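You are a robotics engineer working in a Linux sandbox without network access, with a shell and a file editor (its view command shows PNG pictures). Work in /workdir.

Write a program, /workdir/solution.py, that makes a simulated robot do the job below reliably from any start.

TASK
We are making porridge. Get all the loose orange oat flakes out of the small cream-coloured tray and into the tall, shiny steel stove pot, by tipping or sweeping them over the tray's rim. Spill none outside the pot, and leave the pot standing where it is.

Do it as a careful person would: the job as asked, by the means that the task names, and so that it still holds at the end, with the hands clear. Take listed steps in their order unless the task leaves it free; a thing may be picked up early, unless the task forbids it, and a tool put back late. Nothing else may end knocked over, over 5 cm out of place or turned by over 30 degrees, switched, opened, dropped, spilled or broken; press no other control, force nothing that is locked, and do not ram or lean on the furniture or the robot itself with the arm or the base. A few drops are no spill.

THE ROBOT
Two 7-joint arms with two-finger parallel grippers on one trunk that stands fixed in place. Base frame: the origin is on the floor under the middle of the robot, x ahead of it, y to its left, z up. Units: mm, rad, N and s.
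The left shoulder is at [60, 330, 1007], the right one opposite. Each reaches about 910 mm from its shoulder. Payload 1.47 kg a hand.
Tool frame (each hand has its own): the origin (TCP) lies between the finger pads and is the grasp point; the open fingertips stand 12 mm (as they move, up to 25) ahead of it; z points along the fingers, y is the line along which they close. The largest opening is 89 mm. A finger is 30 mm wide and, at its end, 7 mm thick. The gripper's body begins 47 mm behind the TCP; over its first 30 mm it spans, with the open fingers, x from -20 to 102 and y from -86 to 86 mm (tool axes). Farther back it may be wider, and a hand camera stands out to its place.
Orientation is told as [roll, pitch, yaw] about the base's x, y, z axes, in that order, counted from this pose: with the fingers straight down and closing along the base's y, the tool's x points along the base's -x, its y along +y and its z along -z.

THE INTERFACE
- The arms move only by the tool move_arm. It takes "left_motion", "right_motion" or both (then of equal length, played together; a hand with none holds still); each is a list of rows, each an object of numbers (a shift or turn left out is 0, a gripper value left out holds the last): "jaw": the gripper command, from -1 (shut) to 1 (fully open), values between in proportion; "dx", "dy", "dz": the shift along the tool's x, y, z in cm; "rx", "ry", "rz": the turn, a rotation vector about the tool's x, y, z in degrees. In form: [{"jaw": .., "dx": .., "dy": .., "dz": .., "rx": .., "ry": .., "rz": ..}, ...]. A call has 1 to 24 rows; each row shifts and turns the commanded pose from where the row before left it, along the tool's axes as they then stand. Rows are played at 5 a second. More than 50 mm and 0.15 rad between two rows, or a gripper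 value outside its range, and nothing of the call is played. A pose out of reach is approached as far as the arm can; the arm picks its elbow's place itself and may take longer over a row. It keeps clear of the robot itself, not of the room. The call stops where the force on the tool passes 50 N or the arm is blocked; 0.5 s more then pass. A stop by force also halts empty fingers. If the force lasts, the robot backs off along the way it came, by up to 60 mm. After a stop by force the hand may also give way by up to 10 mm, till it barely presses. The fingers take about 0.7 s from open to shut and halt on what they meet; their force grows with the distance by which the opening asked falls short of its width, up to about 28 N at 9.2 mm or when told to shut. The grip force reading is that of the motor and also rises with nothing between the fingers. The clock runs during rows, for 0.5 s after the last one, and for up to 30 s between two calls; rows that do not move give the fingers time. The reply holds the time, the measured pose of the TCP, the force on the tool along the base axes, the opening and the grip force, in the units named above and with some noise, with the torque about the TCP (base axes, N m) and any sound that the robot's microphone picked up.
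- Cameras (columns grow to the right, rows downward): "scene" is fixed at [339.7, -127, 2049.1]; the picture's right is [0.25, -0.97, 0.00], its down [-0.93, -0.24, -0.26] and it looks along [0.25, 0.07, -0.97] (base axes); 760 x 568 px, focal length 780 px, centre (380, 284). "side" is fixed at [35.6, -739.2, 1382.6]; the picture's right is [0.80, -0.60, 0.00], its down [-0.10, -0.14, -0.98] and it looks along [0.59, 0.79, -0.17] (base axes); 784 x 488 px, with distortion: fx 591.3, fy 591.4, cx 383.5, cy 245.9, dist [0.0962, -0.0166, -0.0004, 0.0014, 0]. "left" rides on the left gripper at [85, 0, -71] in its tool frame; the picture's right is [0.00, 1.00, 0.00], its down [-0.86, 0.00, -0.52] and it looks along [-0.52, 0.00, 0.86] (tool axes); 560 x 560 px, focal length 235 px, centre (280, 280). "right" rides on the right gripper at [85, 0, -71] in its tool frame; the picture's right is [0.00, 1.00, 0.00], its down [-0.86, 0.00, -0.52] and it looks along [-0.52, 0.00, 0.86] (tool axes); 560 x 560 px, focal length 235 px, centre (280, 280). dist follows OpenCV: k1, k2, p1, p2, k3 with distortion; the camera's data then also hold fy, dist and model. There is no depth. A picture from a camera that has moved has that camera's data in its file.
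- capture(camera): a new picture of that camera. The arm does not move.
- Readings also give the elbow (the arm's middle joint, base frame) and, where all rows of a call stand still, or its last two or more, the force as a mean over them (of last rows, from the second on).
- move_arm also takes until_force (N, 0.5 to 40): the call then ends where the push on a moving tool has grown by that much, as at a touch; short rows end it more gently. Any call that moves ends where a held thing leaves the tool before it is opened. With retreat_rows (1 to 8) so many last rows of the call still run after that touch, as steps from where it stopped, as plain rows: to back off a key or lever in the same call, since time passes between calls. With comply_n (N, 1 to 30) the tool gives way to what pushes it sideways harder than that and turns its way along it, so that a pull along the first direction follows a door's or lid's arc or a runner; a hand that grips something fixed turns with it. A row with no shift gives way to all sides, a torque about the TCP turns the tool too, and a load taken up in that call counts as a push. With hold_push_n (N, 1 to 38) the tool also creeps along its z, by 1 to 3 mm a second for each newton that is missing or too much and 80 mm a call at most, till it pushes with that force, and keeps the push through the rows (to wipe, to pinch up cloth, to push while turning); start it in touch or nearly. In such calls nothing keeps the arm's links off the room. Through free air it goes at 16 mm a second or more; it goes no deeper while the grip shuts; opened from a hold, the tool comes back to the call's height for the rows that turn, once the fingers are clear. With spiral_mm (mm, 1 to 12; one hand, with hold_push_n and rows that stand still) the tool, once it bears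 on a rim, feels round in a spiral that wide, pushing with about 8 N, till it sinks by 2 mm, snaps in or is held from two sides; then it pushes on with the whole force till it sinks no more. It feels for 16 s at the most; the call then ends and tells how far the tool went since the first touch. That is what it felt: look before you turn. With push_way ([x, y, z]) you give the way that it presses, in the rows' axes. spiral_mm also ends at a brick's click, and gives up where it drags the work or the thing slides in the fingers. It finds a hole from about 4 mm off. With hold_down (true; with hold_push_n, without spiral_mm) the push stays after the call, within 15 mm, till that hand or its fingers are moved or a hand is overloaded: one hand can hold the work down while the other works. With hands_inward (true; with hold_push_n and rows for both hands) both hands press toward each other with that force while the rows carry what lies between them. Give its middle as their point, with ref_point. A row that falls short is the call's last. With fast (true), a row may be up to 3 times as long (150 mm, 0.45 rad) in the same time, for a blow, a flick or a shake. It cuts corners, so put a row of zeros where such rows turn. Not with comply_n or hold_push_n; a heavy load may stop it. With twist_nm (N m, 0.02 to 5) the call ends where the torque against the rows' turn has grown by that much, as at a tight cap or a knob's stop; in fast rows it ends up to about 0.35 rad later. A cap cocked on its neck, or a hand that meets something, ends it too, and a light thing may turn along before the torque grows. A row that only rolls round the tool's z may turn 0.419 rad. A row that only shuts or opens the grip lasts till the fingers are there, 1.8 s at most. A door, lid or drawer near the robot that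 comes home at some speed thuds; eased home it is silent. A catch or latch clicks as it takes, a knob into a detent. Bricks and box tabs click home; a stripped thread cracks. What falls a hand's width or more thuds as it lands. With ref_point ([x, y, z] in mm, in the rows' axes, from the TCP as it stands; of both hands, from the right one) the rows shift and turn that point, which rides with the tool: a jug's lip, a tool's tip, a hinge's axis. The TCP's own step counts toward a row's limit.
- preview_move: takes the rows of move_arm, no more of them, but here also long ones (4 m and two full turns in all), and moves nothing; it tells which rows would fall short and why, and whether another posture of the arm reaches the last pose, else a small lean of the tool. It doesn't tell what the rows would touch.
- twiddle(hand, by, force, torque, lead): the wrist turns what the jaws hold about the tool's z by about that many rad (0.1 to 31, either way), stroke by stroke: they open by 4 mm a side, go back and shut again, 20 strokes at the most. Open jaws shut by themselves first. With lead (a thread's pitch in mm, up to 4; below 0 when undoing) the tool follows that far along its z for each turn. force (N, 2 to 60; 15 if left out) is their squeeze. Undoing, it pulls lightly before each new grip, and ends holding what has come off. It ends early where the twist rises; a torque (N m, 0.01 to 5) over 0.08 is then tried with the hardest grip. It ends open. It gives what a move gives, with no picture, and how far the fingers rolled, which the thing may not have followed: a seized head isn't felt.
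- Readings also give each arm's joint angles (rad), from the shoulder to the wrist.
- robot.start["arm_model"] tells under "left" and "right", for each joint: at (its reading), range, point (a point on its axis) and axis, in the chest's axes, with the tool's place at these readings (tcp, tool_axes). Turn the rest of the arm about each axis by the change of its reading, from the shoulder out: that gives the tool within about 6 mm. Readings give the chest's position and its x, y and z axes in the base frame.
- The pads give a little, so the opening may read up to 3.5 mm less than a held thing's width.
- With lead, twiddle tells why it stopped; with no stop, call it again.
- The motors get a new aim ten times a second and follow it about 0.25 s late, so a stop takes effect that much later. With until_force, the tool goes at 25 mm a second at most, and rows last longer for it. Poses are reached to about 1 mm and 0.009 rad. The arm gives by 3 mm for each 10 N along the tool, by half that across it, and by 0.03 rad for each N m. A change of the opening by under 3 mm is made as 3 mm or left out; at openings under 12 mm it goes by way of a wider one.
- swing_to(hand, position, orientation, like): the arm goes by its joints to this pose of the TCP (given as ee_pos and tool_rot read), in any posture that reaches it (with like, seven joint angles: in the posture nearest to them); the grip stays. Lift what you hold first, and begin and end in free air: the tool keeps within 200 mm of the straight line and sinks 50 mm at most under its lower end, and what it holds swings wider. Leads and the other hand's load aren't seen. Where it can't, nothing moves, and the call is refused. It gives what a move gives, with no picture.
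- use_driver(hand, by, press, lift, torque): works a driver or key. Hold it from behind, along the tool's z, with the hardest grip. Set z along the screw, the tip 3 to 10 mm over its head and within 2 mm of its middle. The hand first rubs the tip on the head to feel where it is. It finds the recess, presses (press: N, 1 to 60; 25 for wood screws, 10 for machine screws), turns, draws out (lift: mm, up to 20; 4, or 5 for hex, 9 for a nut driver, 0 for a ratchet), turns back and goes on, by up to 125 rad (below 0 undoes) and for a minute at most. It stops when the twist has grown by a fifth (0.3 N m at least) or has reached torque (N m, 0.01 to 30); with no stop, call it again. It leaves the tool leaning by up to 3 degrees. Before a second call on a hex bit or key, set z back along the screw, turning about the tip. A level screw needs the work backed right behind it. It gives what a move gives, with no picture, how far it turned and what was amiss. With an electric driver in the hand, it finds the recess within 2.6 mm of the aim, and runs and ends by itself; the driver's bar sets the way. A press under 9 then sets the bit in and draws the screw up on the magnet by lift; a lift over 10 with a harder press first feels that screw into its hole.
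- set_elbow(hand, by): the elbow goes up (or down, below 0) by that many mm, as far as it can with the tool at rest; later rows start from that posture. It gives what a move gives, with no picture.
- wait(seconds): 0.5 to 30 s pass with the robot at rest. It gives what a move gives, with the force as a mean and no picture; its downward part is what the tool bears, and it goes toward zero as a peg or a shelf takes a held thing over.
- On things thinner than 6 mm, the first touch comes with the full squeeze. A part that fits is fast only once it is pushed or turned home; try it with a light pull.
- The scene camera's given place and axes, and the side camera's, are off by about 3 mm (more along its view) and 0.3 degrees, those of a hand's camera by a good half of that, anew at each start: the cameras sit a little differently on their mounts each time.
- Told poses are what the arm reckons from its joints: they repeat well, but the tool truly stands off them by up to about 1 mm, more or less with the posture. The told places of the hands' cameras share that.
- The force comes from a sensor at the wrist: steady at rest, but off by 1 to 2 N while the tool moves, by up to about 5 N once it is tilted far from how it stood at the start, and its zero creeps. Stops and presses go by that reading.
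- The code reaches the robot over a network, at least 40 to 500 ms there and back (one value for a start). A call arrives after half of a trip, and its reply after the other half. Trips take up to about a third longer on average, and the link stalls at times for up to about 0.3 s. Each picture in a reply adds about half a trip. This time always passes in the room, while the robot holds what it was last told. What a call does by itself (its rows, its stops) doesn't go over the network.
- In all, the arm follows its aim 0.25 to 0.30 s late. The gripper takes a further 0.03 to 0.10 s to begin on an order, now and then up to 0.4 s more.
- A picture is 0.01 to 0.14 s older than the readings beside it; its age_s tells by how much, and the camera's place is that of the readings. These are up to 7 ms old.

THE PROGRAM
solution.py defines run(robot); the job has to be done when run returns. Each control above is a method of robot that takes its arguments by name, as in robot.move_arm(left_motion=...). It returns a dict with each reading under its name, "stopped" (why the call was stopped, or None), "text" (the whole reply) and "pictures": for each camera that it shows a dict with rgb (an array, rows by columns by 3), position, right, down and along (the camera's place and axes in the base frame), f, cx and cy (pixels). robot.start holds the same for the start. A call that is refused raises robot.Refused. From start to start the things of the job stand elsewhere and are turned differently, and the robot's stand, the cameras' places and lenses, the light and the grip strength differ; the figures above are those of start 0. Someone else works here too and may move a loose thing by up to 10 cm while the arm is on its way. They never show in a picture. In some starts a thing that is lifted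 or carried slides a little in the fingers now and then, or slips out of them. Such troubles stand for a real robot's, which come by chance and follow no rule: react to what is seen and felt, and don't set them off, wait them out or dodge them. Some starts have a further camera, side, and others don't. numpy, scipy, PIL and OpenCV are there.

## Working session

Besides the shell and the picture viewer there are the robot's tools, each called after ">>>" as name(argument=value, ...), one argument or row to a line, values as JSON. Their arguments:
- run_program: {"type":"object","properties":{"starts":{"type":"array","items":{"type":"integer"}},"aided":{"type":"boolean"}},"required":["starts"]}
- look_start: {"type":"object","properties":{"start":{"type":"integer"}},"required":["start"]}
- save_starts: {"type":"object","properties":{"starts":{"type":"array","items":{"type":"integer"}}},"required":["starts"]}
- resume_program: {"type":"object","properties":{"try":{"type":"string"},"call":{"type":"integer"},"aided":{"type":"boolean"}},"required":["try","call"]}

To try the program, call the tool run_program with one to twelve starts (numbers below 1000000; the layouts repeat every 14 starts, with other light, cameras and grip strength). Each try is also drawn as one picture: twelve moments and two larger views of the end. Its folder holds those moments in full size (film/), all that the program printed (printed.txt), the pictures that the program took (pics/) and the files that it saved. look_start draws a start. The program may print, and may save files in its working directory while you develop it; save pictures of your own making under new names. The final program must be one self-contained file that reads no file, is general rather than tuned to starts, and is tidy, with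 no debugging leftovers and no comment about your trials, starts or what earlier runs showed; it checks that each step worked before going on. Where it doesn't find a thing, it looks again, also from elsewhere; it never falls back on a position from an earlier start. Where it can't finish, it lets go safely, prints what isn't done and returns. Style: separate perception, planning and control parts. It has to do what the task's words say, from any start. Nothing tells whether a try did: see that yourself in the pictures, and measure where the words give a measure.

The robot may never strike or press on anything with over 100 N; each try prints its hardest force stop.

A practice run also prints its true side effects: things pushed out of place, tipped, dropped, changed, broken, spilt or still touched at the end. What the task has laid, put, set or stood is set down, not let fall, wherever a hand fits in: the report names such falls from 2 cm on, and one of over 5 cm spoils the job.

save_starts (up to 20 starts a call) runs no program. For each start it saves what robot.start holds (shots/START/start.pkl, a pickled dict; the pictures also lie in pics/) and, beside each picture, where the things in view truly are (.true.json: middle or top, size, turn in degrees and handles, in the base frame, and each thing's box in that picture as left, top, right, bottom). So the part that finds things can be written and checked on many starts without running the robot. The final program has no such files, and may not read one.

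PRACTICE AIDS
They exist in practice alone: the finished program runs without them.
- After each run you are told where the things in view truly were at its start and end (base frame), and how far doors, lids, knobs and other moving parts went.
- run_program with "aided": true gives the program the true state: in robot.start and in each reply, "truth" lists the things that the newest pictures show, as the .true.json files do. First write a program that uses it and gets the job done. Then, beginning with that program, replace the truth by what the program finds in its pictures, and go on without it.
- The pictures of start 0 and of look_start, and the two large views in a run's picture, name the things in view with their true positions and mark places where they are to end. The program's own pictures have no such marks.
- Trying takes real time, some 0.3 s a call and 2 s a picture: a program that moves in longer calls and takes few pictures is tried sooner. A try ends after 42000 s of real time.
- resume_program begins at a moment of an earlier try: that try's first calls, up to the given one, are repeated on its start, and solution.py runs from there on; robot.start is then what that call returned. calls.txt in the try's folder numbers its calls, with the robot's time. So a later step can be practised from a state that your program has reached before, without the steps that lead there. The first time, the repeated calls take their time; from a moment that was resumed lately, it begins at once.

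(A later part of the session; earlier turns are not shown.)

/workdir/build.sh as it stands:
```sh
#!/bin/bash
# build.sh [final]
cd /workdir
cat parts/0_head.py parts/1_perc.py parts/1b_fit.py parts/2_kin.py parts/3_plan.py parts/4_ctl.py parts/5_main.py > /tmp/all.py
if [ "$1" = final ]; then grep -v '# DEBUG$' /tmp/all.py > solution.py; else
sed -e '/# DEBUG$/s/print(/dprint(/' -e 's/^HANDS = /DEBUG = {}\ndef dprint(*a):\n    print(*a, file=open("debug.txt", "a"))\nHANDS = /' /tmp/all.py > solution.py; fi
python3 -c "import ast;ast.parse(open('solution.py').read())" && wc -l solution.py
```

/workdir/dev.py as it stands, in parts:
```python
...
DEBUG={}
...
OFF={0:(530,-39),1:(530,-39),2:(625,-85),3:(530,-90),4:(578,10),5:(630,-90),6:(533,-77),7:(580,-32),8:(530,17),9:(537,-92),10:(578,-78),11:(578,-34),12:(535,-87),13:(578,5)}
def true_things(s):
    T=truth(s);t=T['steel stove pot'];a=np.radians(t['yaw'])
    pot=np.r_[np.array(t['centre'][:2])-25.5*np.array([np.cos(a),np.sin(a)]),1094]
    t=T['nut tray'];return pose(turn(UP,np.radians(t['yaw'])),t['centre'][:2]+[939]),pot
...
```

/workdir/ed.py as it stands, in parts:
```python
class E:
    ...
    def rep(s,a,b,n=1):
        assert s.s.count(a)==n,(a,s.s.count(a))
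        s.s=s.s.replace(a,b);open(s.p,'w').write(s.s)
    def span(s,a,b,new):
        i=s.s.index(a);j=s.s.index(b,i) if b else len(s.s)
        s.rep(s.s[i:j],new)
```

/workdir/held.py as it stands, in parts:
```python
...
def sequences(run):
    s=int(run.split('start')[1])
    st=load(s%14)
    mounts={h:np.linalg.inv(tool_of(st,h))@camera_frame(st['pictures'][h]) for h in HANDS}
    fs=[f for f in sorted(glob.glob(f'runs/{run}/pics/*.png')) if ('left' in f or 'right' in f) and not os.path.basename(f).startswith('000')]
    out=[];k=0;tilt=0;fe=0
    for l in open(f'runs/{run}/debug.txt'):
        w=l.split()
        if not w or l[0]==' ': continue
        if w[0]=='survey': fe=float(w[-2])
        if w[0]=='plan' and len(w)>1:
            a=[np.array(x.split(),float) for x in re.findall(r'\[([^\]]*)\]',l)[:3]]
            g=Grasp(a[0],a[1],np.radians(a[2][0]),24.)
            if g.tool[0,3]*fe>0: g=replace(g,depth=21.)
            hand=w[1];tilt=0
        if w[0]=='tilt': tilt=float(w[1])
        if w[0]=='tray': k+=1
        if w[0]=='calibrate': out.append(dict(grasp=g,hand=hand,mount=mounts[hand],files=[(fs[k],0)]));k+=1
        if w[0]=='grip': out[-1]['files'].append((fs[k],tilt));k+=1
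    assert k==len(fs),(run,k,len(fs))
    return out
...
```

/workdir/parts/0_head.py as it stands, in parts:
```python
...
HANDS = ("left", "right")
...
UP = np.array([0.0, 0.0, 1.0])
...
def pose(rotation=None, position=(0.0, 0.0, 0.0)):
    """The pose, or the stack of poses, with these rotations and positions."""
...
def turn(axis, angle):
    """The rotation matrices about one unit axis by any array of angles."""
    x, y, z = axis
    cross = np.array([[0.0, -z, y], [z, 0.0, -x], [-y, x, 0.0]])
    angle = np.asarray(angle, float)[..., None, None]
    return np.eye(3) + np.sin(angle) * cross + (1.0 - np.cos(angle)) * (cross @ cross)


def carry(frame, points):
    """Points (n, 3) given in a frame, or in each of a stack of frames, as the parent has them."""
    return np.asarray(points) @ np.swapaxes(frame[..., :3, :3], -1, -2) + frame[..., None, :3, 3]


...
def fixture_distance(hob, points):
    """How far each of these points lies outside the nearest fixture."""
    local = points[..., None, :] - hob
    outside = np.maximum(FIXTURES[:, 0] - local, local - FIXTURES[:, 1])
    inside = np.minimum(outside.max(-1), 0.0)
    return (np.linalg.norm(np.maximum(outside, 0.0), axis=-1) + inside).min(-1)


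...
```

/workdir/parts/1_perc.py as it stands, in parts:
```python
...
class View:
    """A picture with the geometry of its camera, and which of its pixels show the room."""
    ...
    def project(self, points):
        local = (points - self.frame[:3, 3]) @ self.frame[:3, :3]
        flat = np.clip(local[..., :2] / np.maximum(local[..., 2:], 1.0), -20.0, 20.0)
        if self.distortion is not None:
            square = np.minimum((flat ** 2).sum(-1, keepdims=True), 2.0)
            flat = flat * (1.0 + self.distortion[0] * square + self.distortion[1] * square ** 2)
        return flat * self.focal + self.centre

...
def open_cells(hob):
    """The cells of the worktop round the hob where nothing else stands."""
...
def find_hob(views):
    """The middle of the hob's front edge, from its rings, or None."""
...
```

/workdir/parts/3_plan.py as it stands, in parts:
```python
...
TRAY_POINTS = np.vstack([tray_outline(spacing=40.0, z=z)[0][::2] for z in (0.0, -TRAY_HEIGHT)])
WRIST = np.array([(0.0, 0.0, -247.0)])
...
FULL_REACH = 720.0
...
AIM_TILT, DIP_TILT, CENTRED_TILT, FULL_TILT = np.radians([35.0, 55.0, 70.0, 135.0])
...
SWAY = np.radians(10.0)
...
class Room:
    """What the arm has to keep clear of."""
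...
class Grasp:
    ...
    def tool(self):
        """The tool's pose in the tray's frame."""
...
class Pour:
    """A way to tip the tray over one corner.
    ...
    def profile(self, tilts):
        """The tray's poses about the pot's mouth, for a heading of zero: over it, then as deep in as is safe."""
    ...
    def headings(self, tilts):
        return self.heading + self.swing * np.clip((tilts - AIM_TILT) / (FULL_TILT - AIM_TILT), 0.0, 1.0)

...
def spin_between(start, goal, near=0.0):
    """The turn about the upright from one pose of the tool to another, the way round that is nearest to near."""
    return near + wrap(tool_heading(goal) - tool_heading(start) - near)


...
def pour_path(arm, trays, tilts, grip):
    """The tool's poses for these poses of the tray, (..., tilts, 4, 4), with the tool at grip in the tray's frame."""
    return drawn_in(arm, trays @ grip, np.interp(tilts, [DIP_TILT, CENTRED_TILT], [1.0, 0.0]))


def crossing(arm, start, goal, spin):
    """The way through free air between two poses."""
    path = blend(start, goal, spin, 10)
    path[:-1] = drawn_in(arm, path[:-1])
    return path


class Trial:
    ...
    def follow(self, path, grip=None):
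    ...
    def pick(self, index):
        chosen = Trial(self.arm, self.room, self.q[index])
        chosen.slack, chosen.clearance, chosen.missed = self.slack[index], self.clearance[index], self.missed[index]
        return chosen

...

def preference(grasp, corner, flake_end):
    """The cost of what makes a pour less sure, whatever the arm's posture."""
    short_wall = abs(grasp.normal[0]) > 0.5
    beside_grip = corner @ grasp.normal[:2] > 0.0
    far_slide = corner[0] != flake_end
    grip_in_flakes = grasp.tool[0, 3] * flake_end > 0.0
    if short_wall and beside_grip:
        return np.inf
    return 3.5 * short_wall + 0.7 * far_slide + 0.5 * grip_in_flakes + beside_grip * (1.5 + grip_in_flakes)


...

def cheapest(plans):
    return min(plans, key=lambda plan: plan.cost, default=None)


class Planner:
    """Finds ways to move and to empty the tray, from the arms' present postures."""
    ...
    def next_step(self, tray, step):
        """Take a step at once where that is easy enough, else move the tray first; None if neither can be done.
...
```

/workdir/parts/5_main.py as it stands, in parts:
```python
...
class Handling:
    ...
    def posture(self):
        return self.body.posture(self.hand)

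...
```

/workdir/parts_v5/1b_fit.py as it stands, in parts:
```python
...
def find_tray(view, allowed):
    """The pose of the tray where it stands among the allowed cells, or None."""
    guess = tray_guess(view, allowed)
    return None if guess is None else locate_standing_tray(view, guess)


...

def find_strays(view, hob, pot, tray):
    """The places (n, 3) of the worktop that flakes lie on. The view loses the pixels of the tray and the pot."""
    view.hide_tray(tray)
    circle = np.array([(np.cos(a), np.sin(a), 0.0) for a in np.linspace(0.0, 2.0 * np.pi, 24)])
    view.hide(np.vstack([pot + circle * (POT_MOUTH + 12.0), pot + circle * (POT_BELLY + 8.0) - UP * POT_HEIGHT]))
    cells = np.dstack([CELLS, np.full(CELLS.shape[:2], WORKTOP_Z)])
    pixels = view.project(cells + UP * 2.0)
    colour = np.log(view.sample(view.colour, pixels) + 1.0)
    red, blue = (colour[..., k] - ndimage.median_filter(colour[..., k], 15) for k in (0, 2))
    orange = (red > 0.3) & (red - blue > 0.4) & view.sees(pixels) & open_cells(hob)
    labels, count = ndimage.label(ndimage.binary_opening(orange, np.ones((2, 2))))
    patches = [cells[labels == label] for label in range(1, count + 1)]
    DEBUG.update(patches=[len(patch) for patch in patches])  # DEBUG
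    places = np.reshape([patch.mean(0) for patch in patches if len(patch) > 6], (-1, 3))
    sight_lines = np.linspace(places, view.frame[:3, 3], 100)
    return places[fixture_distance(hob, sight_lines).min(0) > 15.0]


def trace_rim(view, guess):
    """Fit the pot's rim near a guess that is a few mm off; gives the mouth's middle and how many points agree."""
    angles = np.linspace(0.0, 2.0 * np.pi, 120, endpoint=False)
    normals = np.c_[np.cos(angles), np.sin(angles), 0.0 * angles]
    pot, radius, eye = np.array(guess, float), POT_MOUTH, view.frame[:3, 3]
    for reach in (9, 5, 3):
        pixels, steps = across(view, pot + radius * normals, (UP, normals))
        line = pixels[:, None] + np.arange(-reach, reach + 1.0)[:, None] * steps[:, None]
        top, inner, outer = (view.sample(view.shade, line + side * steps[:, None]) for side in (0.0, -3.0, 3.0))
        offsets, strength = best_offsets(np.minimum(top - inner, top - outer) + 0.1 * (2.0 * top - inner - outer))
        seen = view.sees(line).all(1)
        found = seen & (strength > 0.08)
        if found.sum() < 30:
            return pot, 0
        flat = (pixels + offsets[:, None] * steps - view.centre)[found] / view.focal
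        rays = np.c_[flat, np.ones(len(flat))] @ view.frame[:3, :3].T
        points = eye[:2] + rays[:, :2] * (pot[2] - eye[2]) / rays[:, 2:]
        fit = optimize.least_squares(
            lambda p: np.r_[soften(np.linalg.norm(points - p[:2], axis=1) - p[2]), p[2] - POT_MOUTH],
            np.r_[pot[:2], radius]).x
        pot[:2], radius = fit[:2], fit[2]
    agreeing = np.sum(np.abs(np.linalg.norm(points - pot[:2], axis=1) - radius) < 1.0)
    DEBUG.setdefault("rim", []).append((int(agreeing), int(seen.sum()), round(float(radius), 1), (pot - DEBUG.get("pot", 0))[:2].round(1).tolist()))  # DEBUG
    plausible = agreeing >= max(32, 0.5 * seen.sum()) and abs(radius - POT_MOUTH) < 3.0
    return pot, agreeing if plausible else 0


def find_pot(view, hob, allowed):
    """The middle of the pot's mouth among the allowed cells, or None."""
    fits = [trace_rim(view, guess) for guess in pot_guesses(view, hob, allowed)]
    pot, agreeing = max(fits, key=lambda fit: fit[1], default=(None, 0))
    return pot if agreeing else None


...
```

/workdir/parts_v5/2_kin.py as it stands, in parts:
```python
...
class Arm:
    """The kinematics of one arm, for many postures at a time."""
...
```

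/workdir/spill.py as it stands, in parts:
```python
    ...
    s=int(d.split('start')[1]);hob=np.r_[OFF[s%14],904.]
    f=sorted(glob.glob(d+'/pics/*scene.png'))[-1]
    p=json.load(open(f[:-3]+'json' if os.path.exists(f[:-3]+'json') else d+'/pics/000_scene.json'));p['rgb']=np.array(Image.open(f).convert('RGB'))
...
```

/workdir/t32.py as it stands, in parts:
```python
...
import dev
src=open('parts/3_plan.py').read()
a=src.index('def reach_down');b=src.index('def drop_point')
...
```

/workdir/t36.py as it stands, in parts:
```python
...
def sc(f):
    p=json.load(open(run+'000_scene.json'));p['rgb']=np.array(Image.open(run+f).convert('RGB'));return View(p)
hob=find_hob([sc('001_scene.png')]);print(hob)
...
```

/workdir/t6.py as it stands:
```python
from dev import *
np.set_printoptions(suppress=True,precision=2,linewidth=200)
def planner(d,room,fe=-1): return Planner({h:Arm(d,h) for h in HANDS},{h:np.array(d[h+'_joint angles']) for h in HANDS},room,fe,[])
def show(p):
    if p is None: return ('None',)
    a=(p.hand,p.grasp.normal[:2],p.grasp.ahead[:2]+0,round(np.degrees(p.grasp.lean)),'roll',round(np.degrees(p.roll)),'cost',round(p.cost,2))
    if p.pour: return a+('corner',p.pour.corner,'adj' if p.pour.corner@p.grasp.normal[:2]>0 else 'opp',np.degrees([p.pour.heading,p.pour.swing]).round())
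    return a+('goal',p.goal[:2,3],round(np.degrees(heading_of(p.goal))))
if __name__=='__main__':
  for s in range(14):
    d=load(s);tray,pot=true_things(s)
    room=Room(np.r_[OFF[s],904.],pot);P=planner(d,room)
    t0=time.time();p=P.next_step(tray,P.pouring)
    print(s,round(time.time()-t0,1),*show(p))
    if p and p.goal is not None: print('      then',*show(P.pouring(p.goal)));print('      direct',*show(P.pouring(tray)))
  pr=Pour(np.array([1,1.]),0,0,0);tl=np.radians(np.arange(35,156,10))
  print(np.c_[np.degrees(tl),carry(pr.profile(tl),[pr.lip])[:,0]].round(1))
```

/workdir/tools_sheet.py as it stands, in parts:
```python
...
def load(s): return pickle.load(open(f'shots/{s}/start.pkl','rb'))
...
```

```bash
cd /workdir; sed -n '128,222p' runs/020_start367/debug.txt | sed -E 's/\] \[[-0-9., ]{35,}\]/]/' | cut -c1-150
```

```text
plan left [0. 1. 0.] [ 1. -0. -0.] [  55. -125.] 3.73 Pour(corner=array([1., 1.]), sway=0.0, heading=np.float64(1.0471975511965976), swing=np.float64(
    235.1 l 3 [341.3, 459.7, 1308.2] [0.2, -0.1, -0.3] 28.1 0.1 
    240.9 l 22 [672.6, 139.4, 1166.9] [1.0, -3.0, -2.1] 28.1 0.1 
tray (array([717. ,  98.2]), np.float64(14.8)) 0.97 -0.1
confirm pot [ 738.5 -130.3 1094. ] [(95, 120, 48.6, [738.5, -130.3])]
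    245.5 l 12 [675.8, 136.0, 987.9] [1.4, -2.7, -2.4] 28.1 0.1 
tray (array([718.3,  98.1]), np.float64(14.9)) 0.95 0.1
    248.9 l 12 [676.1, 137.3, 942.7] [1.1, -2.7, -2.0] 28.1 0.1 
    250.6 l 3 [676.1, 137.3, 942.8] [1.4, -2.6, -2.0] 3.0 24.6 
calibrate [ 0. -0.  0.] 0.96 [ 1.2 -0.   1.5] [ 0.1 -0.1  0. ]
    252.5 l 5 [675.9, 137.5, 954.5] [1.4, -2.5, -3.8] 3.0 24.4 
grip (0, 0, 0) (0, 0, 0) 0.0 0.0 [-0.  0. -0.] [ 0. -0.  0.] depth 23.9
    256.3 l 13 [676.0, 138.4, 1167.6] [1.1, -2.8, -3.8] 3.3 24.9 
grip (0, 0, 0) (0, 0, 0) 0.0 0.0 [0. 0. 0.] [0. 0. 0.] depth 23.9
pour 2.37 Pour(corner=array([1., 1.]), sway=0.0, heading=np.float64(1.0471975511965976), swing=np.float64(0.0))
    260.2 l 14 [597.1, -84.0, 1200.6] [2.1, -0.7, -3.1] 3.3 25.7 
grip (4, 0, 2) (4, 0, 2) 0.11 0.0 [0. 0. 0.] [0. 0. 0.] depth 23.9
pot [ 740.1 -132.7 1094. ] [(52, 53, 49.9, [740.1, -132.7])]
    261.9 l 3 [596.7, -82.9, 1201.3] [1.7, -0.9, -3.5] 3.0 25.2 
    266.6 l 20 [616.7, -90.8, 1188.6] [2.0, 0.0, -3.0] 3.0 25.2 
tilt 55.0
grip (4, 0, 3) (4, 0, 3) 0.16 0.0 [0. 0. 0.] [0. 0. 0.] depth 23.9
pot [ 741.4 -132.1 1094. ] [(68, 76, 49.3, [741.4, -132.1])]
    270.8 l 16 [673.1, -108.3, 1167.5] [1.6, 1.1, -2.2] 3.0 25.4 
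tilt 70.0
grip (4, 1, 3) (4, 1, 3) 0.11 0.0 [0. 0. 0.] [0. 0. 0.] depth 23.9
pot [ 741.7 -132.7 1094. ] [(68, 86, 49.5, [741.7, -132.7])]
    275.4 l 17 [678.7, -100.7, 1149.9] [1.8, 1.5, -2.5] 3.0 25.5 
tilt 80.0
grip (47, 6, 40) (47, 6, 42) 0.58 3.8 [ 0.8 -0.   3.5] [ 0.   0.5 -0. ] depth 22.6
pot [ 742.1 -133.4 1094. ] [(51, 80, 50.0, [742.1, -133.4])]
    280.7 l 21 [684.3, -87.2, 1142.4] [1.0, 2.8, -0.1] 3.0 25.1 
tilt 92.0
grip (40, 9, 19) (61, 14, 27) 0.18 0.0 [-0.  0.  0.] [-0. -0.  0.] depth 22.6
    285.8 l 20 [688.7, -78.3, 1131.4] [-1.1, 3.2, 3.3] 3.3 25.1 
tilt 104.0
grip (35, 9, 26) (66, 24, 30) 0.34 11.0 [-7.4  0.  -3.6] [-0.   6.6  0. ] depth 20.6
    289.6 l 17 [697.5, -72.9, 1124.2] [-0.4, 4.8, 1.8] 3.0 25.2 stopped in row 14 (left hand): the force on the tool changed by as much as was asked; 
    297.5 l 21 [583.1, -71.4, 1215.8] [1.6, -0.4, -3.2] 3.0 25.4 
grip (30, 11, 8) (33, 11, 29) 0.38 14.9 [ 9.5 -0.1 11.5] [ 0. -0. -0.] depth 19.9
emptied False 0.84
    301.5 l 14 [665.5, 134.7, 1172.4] [1.1, -2.8, -3.9] 3.3 25.7 
    304.6 l 12 [664.3, 133.1, 992.7] [1.2, -2.5, -4.0] 3.3 24.9 
grip (54, 7, 50) (54, 7, 50) 0.62 6.2 [ 0.3 -0.   0.5] [ 0.  -3.1 -0. ] depth 19.4
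    307.4 l 9 [664.6, 133.0, 959.4] [1.5, -2.4, -4.3] 3.3 25.6 
grip (0, 0, 0) (0, 0, 0) 0.0 0.0 [-0.  0.  0.] [0. 0. 0.] depth 19.4
    310.0 l 9 [665.2, 133.9, 948.0] [1.5, -2.5, -2.6] 3.0 24.8 stopped in row 8 (left hand): the force on the tool changed by as much as was asked; th
    311.5 l 3 [664.1, 133.2, 947.9] [1.4, -2.8, -2.1] 28.1 0.1 
    314.8 l 13 [664.7, 133.9, 1164.2] [1.0, -2.8, -2.2] 28.1 0.0 
    319.9 l 22 [340.3, 462.0, 1306.2] [0.6, -0.1, 0.0] 28.1 0.1 
survey 1 False [] [528. -82. 904.] [ 751.2 -130.2 1094. ] [715. 100.] 15.0 1.0 0.94
plan left [0. 1. 0.] [ 1. -0. -0.] [  55. -124.] 4.63 Pour(corner=array([1., 1.]), sway=0.0, heading=np.float64(1.2566370614359172), swing=np.float64(
    331.7 l 3 [340.5, 461.8, 1306.1] [0.5, -0.3, -0.4] 28.1 0.1 
    336.8 l 22 [675.2, 139.2, 1169.0] [1.0, -2.6, -2.2] 28.1 0.1 
tray (array([716.7,  97.8]), np.float64(15.1)) 0.99 -0.1
confirm pot [ 751.2 -130.2 1094. ] [(93, 120, 48.6, [751.2, -130.2])]
    340.5 l 12 [675.2, 137.5, 987.2] [1.1, -2.7, -2.5] 28.1 0.1 
tray (array([718.1,  97.8]), np.float64(15.1)) 0.96 0.1
    343.7 l 11 [676.5, 136.8, 941.8] [1.2, -2.6, -2.0] 28.1 0.1 
    345.4 l 3 [676.5, 136.6, 942.1] [1.2, -2.5, -2.1] 3.0 24.8 
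calibrate [ 0.  -0.  -0.2] 0.95 [ 1.3 -0.   0.3] [-0.  -0.4  0.1]
    347.3 l 5 [676.5, 137.0, 954.5] [1.2, -2.7, -4.2] 3.0 25.1 
grip (0, 0, 0) (0, 0, 0) 0.0 0.0 [-0.  0. -0.] [0. 0. 0.] depth 24.5
    350.9 l 13 [675.9, 137.5, 1166.8] [1.3, -3.1, -4.2] 3.3 25.8 
grip (68, 14, 65) (68, 14, 64) 0.61 10.5 [-2.1 -0.   3.3] [ 0.  -3.9 -0. ] depth 20.1
pour 0.51 Pour(corner=array([1., 1.]), sway=0.0, heading=np.float64(1.2566370614359172), swing=np.float64(0.0))
    354.9 l 14 [591.9, -69.0, 1203.9] [1.5, -1.7, -3.7] 3.3 24.8 
grip (0, 0, 0) (0, 0, 0) 0.0 0.0 [0. 0. 0.] [ 0. -0.  0.] depth 20.1
pot None []
    357.1 l 5 [555.4, -91.3, 1213.2] [1.5, -1.9, -3.6] 3.3 25.2 
grip (0, 0, 0) (0, 0, 0) 0.0 0.0 [0. 0. 0.] [ 0.  0. -0.] depth 20.1
pot [ 752.3 -132.7 1094. ] [(57, 63, 49.9, [752.3, -132.7])]
    360.4 l 11 [591.3, -69.2, 1204.5] [1.3, -2.1, -3.8] 3.3 25.2 
    365.1 l 20 [619.6, -88.8, 1191.0] [1.7, -0.9, -3.1] 3.0 24.7 
tilt 55.0
grip (4, 2, 3) (5, 2, 3) 0.05 0.0 [-0.  0.  0.] [0. 0. 0.] depth 20.1
pot [ 752.4 -132.8 1094. ] [(49, 56, 50.4, [752.4, -132.8])]
    369.8 l 18 [680.5, -121.9, 1168.6] [1.9, -0.1, -3.4] 3.0 25.3 
tilt 70.0
grip (4, 4, 3) (4, 4, 3) -0.05 0.0 [0. 0. 0.] [ 0. -0. -0.] depth 20.1
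pot [ 754.6 -132.9 1094. ] [(73, 86, 49.5, [754.6, -132.9])]
    374.2 l 17 [686.5, -112.5, 1151.3] [2.1, 0.3, -2.8] 3.0 25.8 
tilt 80.0
grip (0, 0, 0) (4, 2, 3) 0.05 0.0 [0. 0. 0.] [ 0. -0.  0.] depth 20.1
pot [ 754.8 -133.5 1094. ] [(56, 81, 49.8, [754.8, -133.5])]
    379.3 l 20 [690.2, -99.6, 1139.4] [1.9, 0.7, -2.7] 3.0 25.4 
tilt 92.0
grip (0, 0, 0) (0, 0, 0) 0.0 0.0 [ 0.  0. -0.] [ 0. -0.  0.] depth 20.1
    384.4 l 20 [693.5, -89.2, 1126.7] [2.5, 1.2, -2.2] 3.0 25.4 
tilt 104.0
grip (4, 3, 1) (66, 43, 26) -0.11 0.0 [ 0.  0. -0.] [ 0. -0.  0.] depth 20.1
    390.0 l 23 [697.3, -79.3, 1124.0] [1.7, 1.5, -1.5] 3.0 25.1 
tilt 118.0
grip (4, 3, 1) (4, 3, 1) -0.11 0.0 [ 0.  0. -0.] [ 0. -0.  0.] depth 20.1
    394.5 l 17 [700.4, -70.2, 1136.4] [1.8, 1.5, -1.4] 3.0 25.2 
```

```bash
cd /workdir; cp -r parts parts_v6_adj; python3 - <<'EOF'
from ed import E
e=E('parts/3_plan.py')
e.span('def preference(','def cheapest(','''def pouring_corner(grasp):
    """The corner across the tray from the hand, so that the hand stays well off the pot's rim."""
    return (grasp.ahead - grasp.normal)[:2]


def preference(grasp, flake_end):
    """The cost of what makes a pour less sure, whatever the arm's posture."""
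    short_wall = abs(grasp.normal[0]) > 0.5
    far_slide = pouring_corner(grasp)[0] != flake_end
    grip_in_flakes = grasp.tool[0, 3] * flake_end > 0.0
    return 3.5 * short_wall + 0.7 * far_slide + 0.5 * grip_in_flakes


def plan_pours(trial, tool, grasp, grip, flake_end):
    """The pours, each after its cost, for a hand that holds the tray high where the trial's one path ends."""
    arm, room = trial.arm, trial.room
    tilts = np.r_[AIM_TILT, DIP_TILT, np.linspace(CENTRED_TILT, FULL_TILT, 7)]
    corner = pouring_corner(grasp)
    sway = 0.0 if corner[0] == flake_end else SWAY
    pours = [Pour(corner, sway, *np.radians(turns)) for turns in product(range(-180, 180, 12), range(-75, 76, 25))]
    trays = pose(turn(UP, [pour.headings(tilts) for pour in pours]), room.pot) @ pours[0].profile(tilts)
    paths = pour_path(arm, trays, tilts, grip)
    stretch = np.linalg.norm(carry(paths, WRIST)[..., 0, :] - arm.shoulder, axis=-1).max(1)
    near = np.flatnonzero(stretch < FULL_REACH)
    if not len(near):
        return []
    paths = np.swapaxes(paths[near], 0, 1)
    spins = spin_between(tool, paths[0])
    branches = trial.pick(np.zeros(len(near), int)).follow(crossing(arm, tool, paths[0], spins), grip)
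    costs = branches.follow(paths[1:], grip).cost + preference(grasp, flake_end) + 0.3 * np.abs(spins)
    return [(cost + 0.4 * abs(pours[k].swing), pours[k]) for cost, k in zip(costs, near) if np.isfinite(cost)]


''')
EOF
cat > t38.py <<'EOF'
# pot displaced: with and without the corner beside the grip
import sys
which=sys.argv[1]
from t6 import *
exec(open(f'/workdir/{which}/3_plan.py').read())
rng=np.random.default_rng(5)
for n in range(42):
    s=n%14;d=load(s);tray,pot=true_things(s);hob=np.r_[OFF[s],904.]
    while True:
        a=rng.uniform(0,7);p2=pot+rng.uniform(50,100)*np.array([np.cos(a),np.sin(a),0])
        if np.linalg.norm(carry(tray,TRAY_POINTS)[:,:2]-p2[:2],axis=1).min()>90 and p2[0]>hob[0]+40: break
    P=Planner({h:Arm(d,h) for h in HANDS},{h:np.array(d[h+'_joint angles']) for h in HANDS},Room(hob,p2),rng.choice([-1.,1.]),[])
    p=P.next_step(tray,P.pouring)
    print(s,(p2-hob)[:2].round(),'None' if p is None else (('pour' if p.pour else 'move')+f' {p.cost:.1f}'+(' adj' if p.pour and p.pour.corner@p.grasp.normal[:2]>0 else '')),flush=True)
EOF
(timeout 570 python3 t38.py parts > /tmp/c0.txt & timeout 570 python3 t38.py parts_v6_adj > /tmp/c1.txt & wait); paste /tmp/c0.txt /tmp/c1.txt | expand -t 40
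```

```text
0 [ 195. -242.] pour 1.4                0 [ 195. -242.] pour 1.4
1 [124. -39.] pour 1.7                  1 [124. -39.] pour 1.7
2 [  86. -104.] pour 2.0                2 [  86. -104.] pour 2.0
3 [307.  -7.] None                      3 [307.  -7.] pour 6.4 adj
4 [ 150. -172.] pour 4.4                4 [ 150. -172.] pour 4.4
5 [ 206. -145.] pour 13.1               5 [ 206. -145.] pour 6.1 adj
6 [ 170. -125.] pour 2.1                6 [ 170. -125.] pour 2.1
7 [  86. -108.] move 3.9                7 [  86. -108.] move 3.9
8 [ 159. -130.] move 3.6                8 [ 159. -130.] move 3.6
9 [ 179. -136.] pour 4.1                9 [ 179. -136.] pour 4.1
10 [198. -66.] pour 1.6                 10 [198. -66.] pour 1.6
11 [198. -57.] move 8.9                 11 [198. -57.] move 7.6
12 [ 184. -169.] pour 1.7               12 [ 184. -169.] pour 1.7
13 [  90. -108.] pour 2.0               13 [  90. -108.] pour 2.0
0 [  64. -118.] pour 1.0                0 [  64. -118.] pour 1.0
1 [188. -14.] pour 0.5                  1 [188. -14.] pour 0.5
2 [  60. -135.] pour 0.7                2 [  60. -135.] pour 0.7
3 [157.  30.] pour 1.8                  3 [157.  30.] pour 1.8
4 [  90. -141.] move 3.6                4 [  90. -141.] move 3.6
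5 [ 221. -184.] None                    5 [ 221. -184.] pour 6.1 adj
6 [181. -48.] pour 2.3                  6 [181. -48.] pour 2.3
7 [150. -30.] move 8.0                  7 [150. -30.] move 8.0
8 [280. -65.] None                      8 [280. -65.] pour 5.2 adj
9 [ 142. -247.] pour 1.2                9 [ 142. -247.] pour 1.2
10 [ 144. -127.] pour 0.5               10 [ 144. -127.] pour 0.5
11 [ 136. -102.] move 4.7               11 [ 136. -102.] move 4.7
12 [ 183. -201.] pour 0.4               12 [ 183. -201.] pour 0.4
13 [ 195. -151.] pour 0.9               13 [ 195. -151.] pour 0.9
0 [  46. -148.] pour 1.1                0 [  46. -148.] pour 1.1
1 [241. -57.] pour 4.2                  1 [241. -57.] pour 4.2
2 [ 181. -220.] pour 3.8                2 [ 181. -220.] pour 3.8
3 [ 238. -129.] pour 1.9                3 [ 238. -129.] pour 1.9
4 [ 85. -85.] pour 0.7                  4 [ 85. -85.] pour 0.7
5 [ 184. -166.] pour 7.4                5 [ 184. -166.] pour 6.0 adj
6 [ 58. -84.] pour 1.0                  6 [ 58. -84.] pour 1.0
7 [  57. -148.] pour 4.1                7 [  57. -148.] pour 4.1
8 [271. -74.] None                      8 [271. -74.] pour 6.6 adj
9 [127. -84.] move 3.6                  9 [127. -84.] move 3.6
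10 [170.   9.] pour 2.4                 10 [170.   9.] pour 2.4
11 [236. -73.] None                     11 [236. -73.] pour 6.2 adj
12 [215. -57.] pour 0.6                 12 [215. -57.] pour 0.6
13 [  75. -136.] pour 0.9               13 [  75. -136.] pour 0.9
```

```bash
cd /workdir; cp parts_v6_adj/* parts/; python3 - <<'EOF'
from ed import E
e=E('parts/3_plan.py')
e.rep('''    """The cost of what makes a pour less sure, whatever the arm's posture."""
''','''    """The cost of what makes a pour less sure, whatever the arm's posture.

    The corner beside the grip brings the hand close to the pot's rim, so it is the last resort.
    """
''')
e.rep('beside_grip * (1.5 + grip_in_flakes)','6.0 * beside_grip')
EOF
python3 t6.py | head -24; (timeout 500 python3 t37.py 2 42 > /tmp/b1.txt & timeout 500 python3 t37.py 7 30 4 8 11 6 11 > /tmp/b0.txt & wait); cat /tmp/b0.txt /tmp/b1.txt | grep -c "^ok"; cat /tmp/b0.txt /tmp/b1.txt | grep "FAIL\|adj"
```

```text
0 2.0 right [0. 1.] [1. 0.] 40 roll -100 cost 2.09 corner [ 1. -1.] opp [-96.   0.]
1 2.5 right [ 0. -1.] [-1.  0.] 55 roll -183 cost 0.54 corner [-1.  1.] opp [-84.   0.]
2 1.1 right [ 0. -1.] [1. 0.] 40 roll -195 cost 2.11 corner [1. 1.] opp [132.   0.]
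3 1.9 right [0. 1.] [1. 0.] 55 roll -172 cost 1.94 corner [ 1. -1.] opp [-96.   0.]
4 10.1 left [1. 0.] [0. 1.] 25 roll 219 cost 3.89 goal [668. 230.] -137
      then right [0. 1.] [-1.  0.] 55 roll -137 cost 0.56 corner [-1. -1.] opp [120.   0.]
      direct right [1. 0.] [0. 1.] 40 roll -141 cost 7.35 corner [-1.  1.] opp [-180.  -25.]
5 1.2 right [0. 1.] [1. 0.] 48 roll -128 cost 2.06 corner [ 1. -1.] opp [-108.    0.]
6 16.8 right [ 0. -1.] [-1.  0.] 25 roll -111 cost 3.11 goal [623. 143.] -140
      then right [0. 1.] [-1.  0.] 48 roll -140 cost 0.27 corner [-1. -1.] opp [84.  0.]
      direct right [1. 0.] [0. 1.] 48 roll -201 cost 4.26 corner [-1.  1.] opp [96.  0.]
7 1.3 left [0. 1.] [-1.  0.] 40 roll 87 cost 1.32 corner [-1. -1.] opp [96.  0.]
8 12.1 left [-1.  0.] [0. 1.] 25 roll 205 cost 3.92 goal [620. 237.] -135
      then right [0. 1.] [-1.  0.] 48 roll -135 cost 0.69 corner [-1. -1.] opp [144.   0.]
      direct right [-1.  0.] [0. 1.] 25 roll -155 cost 7.4 corner [1. 1.] opp [-120.    0.]
9 2.1 right [ 0. -1.] [-1.  0.] 40 roll -67 cost 2.57 corner [-1.  1.] opp [-84.   0.]
10 1.1 right [0. 1.] [1. 0.] 48 roll -158 cost 1.82 corner [ 1. -1.] opp [-84.   0.]
11 5.8 left [1. 0.] [ 0. -1.] 48 roll 162 cost 5.02 goal [668. 186.] 40
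      then right [0. 1.] [1. 0.] 55 roll -140 cost 2.07 corner [ 1. -1.] opp [-84.   0.]
      direct left [0. 1.] [-1.  0.] 55 roll 72 cost 13.76 corner [-1.  1.] adj [-144.    0.]
12 2.1 right [ 0. -1.] [1. 0.] 48 roll -162 cost 1.75 corner [1. 1.] opp [108.   0.]
13 2.0 right [ 0. -1.] [-1.  0.] 48 roll -108 cost 0.8 corner [-1.  1.] opp [-84.   0.]
[[ 35.    6.    0.   65.5]
 [ 45.    6.    0.   52. ]
72
```

```bash
cd /workdir; python3 spill.py 027
```

```text
378 in tray 0 stray cells per view [0, 0, 0, 0]
379 in tray 0 stray cells per view [0, 0, 0, 0]
380 in tray 0 stray cells per view [0, 0, 0, 0]
381 in tray 0 stray cells per view [0, 0, 0, 0]
382 in tray 0 stray cells per view [0, 0, 0, 0, 0, 0, 0, 0, 0, 0, 0]
383 in tray 0 stray cells per view [0, 0, 0, 0]
384 in tray 0 stray cells per view [0, 0, 0, 0]
385 in tray 0 stray cells per view [0, 0, 0, 0]
386 in tray 0 stray cells per view [0, 0, 0, 0, 0, 0, 0, 0, 0, 0, 0]
387 in tray 0 stray cells per view [0, 0, 0, 0]
388 in tray 0 stray cells per view [30, 0, 0, 0]
389 in tray 0 stray cells per view [0, 0, 0, 0, 0, 0]
```

```bash
cd /workdir; cat > t39.py <<'EOF'
from held import *
run=sys.argv[1];s=int(run.split('start')[1]);d=f'runs/{run}/pics/'
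p0=json.load(open(d+'000_scene.json'));fs=sorted(glob.glob(d+'*scene.png'));ims=[];hob=None
src=open('parts/1b_fit.py').read();a=src.index('def find_strays');b=src.index('def trace_rim')
exec(src[a:b].replace('def find_strays','def raw').replace('return places[fixture_distance(hob, sight_lines).min(0) > 15.0]','return places, fixture_distance(hob, sight_lines).min(0)'))
for f in (fs[0],fs[-1]):
    p=dict(p0);p['rgb']=np.array(Image.open(f).convert('RGB'));v=View(p)
    hob=find_hob([v]) if hob is None else hob
    t=find_tray(v,open_cells(hob));pot=find_pot(v,hob,open_cells(hob))
    for h in (hob,np.r_[OFF[s%14],904.]):
        P,D=raw(v,h,pot,t);print(f,h,(P-h).round(),D.round(),DEBUG['patches'])
    im=cv2.imread(f)
    for q in P: cv2.circle(im,tuple(v.project(q).astype(int).tolist()),16,(0,255,0),1)
    ims.append(im)
cv2.imwrite('w.png',np.hstack(ims))
EOF
python3 t39.py 027_start388
```

```text
runs/027_start388/pics/000_scene.png [578. -86. 904.] [[502. 341.   0.]] [-36.] [27]
runs/027_start388/pics/000_scene.png [578. -78. 904.] [[502. 333.   0.]] [-44.] [27]
runs/027_start388/pics/067_scene.png [578. -86. 904.] [[502. 343.   0.]] [-36.] [30]
runs/027_start388/pics/067_scene.png [578. -78. 904.] [[502. 335.   0.]] [-43.] [30]
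```

View /workdir/w.png

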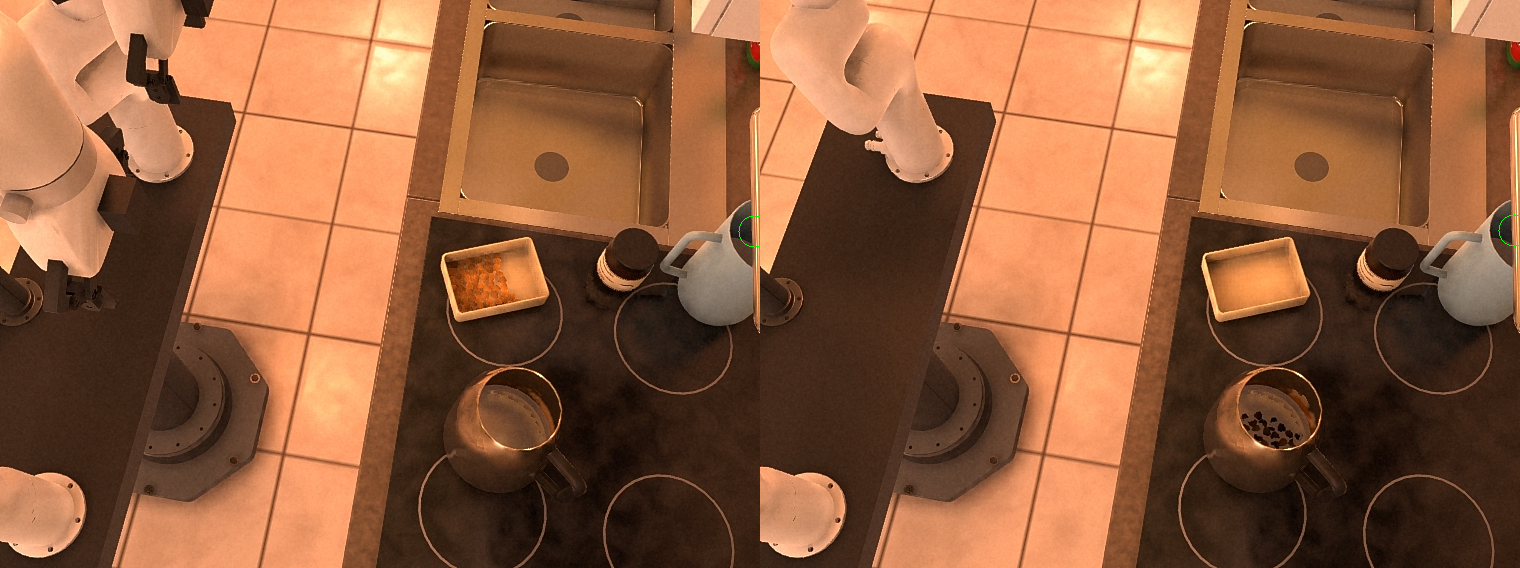

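```bash
cd /workdir && ./build.sh final && awk 'length>120' solution.py | wc -l && grep -n -i -E "debug|inject|truth|open\(" solution.py; wc -l solution.py; python3 -c "import ast;ast.parse(open('solution.py').read())"; cp solution.py /tmp/solution_v6.py; rm -rf parts_v6; cp -r parts parts_v6; ls
```

```text
1446 solution.py
0
1446 solution.py
build.sh
dev.py
e0.png
e1.png
ed.py
ends.py
exp1.py
geo.py
held.py
inject.py
inject2.py
inject3.py
legs.py
mk2.sh
mont.py
parts
parts_v1
parts_v2
parts_v3
parts_v4_tidy
parts_v5
parts_v6
parts_v6_adj
pics
runs
sheet0.png
sheet1.png
sheet2.png
shots
solution.py
spill.py
stage.py
start0
t1.py
t10.py
t11.py
t12.py
t13.py
t14.py
t15.py
t16.py
t17.py
t18.py
t19.py
t2.py
t20.py
t21.py
t22.py
t23.py
t24.py
t25.py
t26.py
t27.py
t28.py
t29.py
t3.py
t30.py
t31.py
t32.py
t33.py
t34.py
t35.py
t36.py
t37.py
t38.py
t39.py
t4.py
t5.py
t6.py
t7.py
t8.py
t9.py
tools_sheet.py
v.png
v1.png
v2.png
w.png
zoom.py
```

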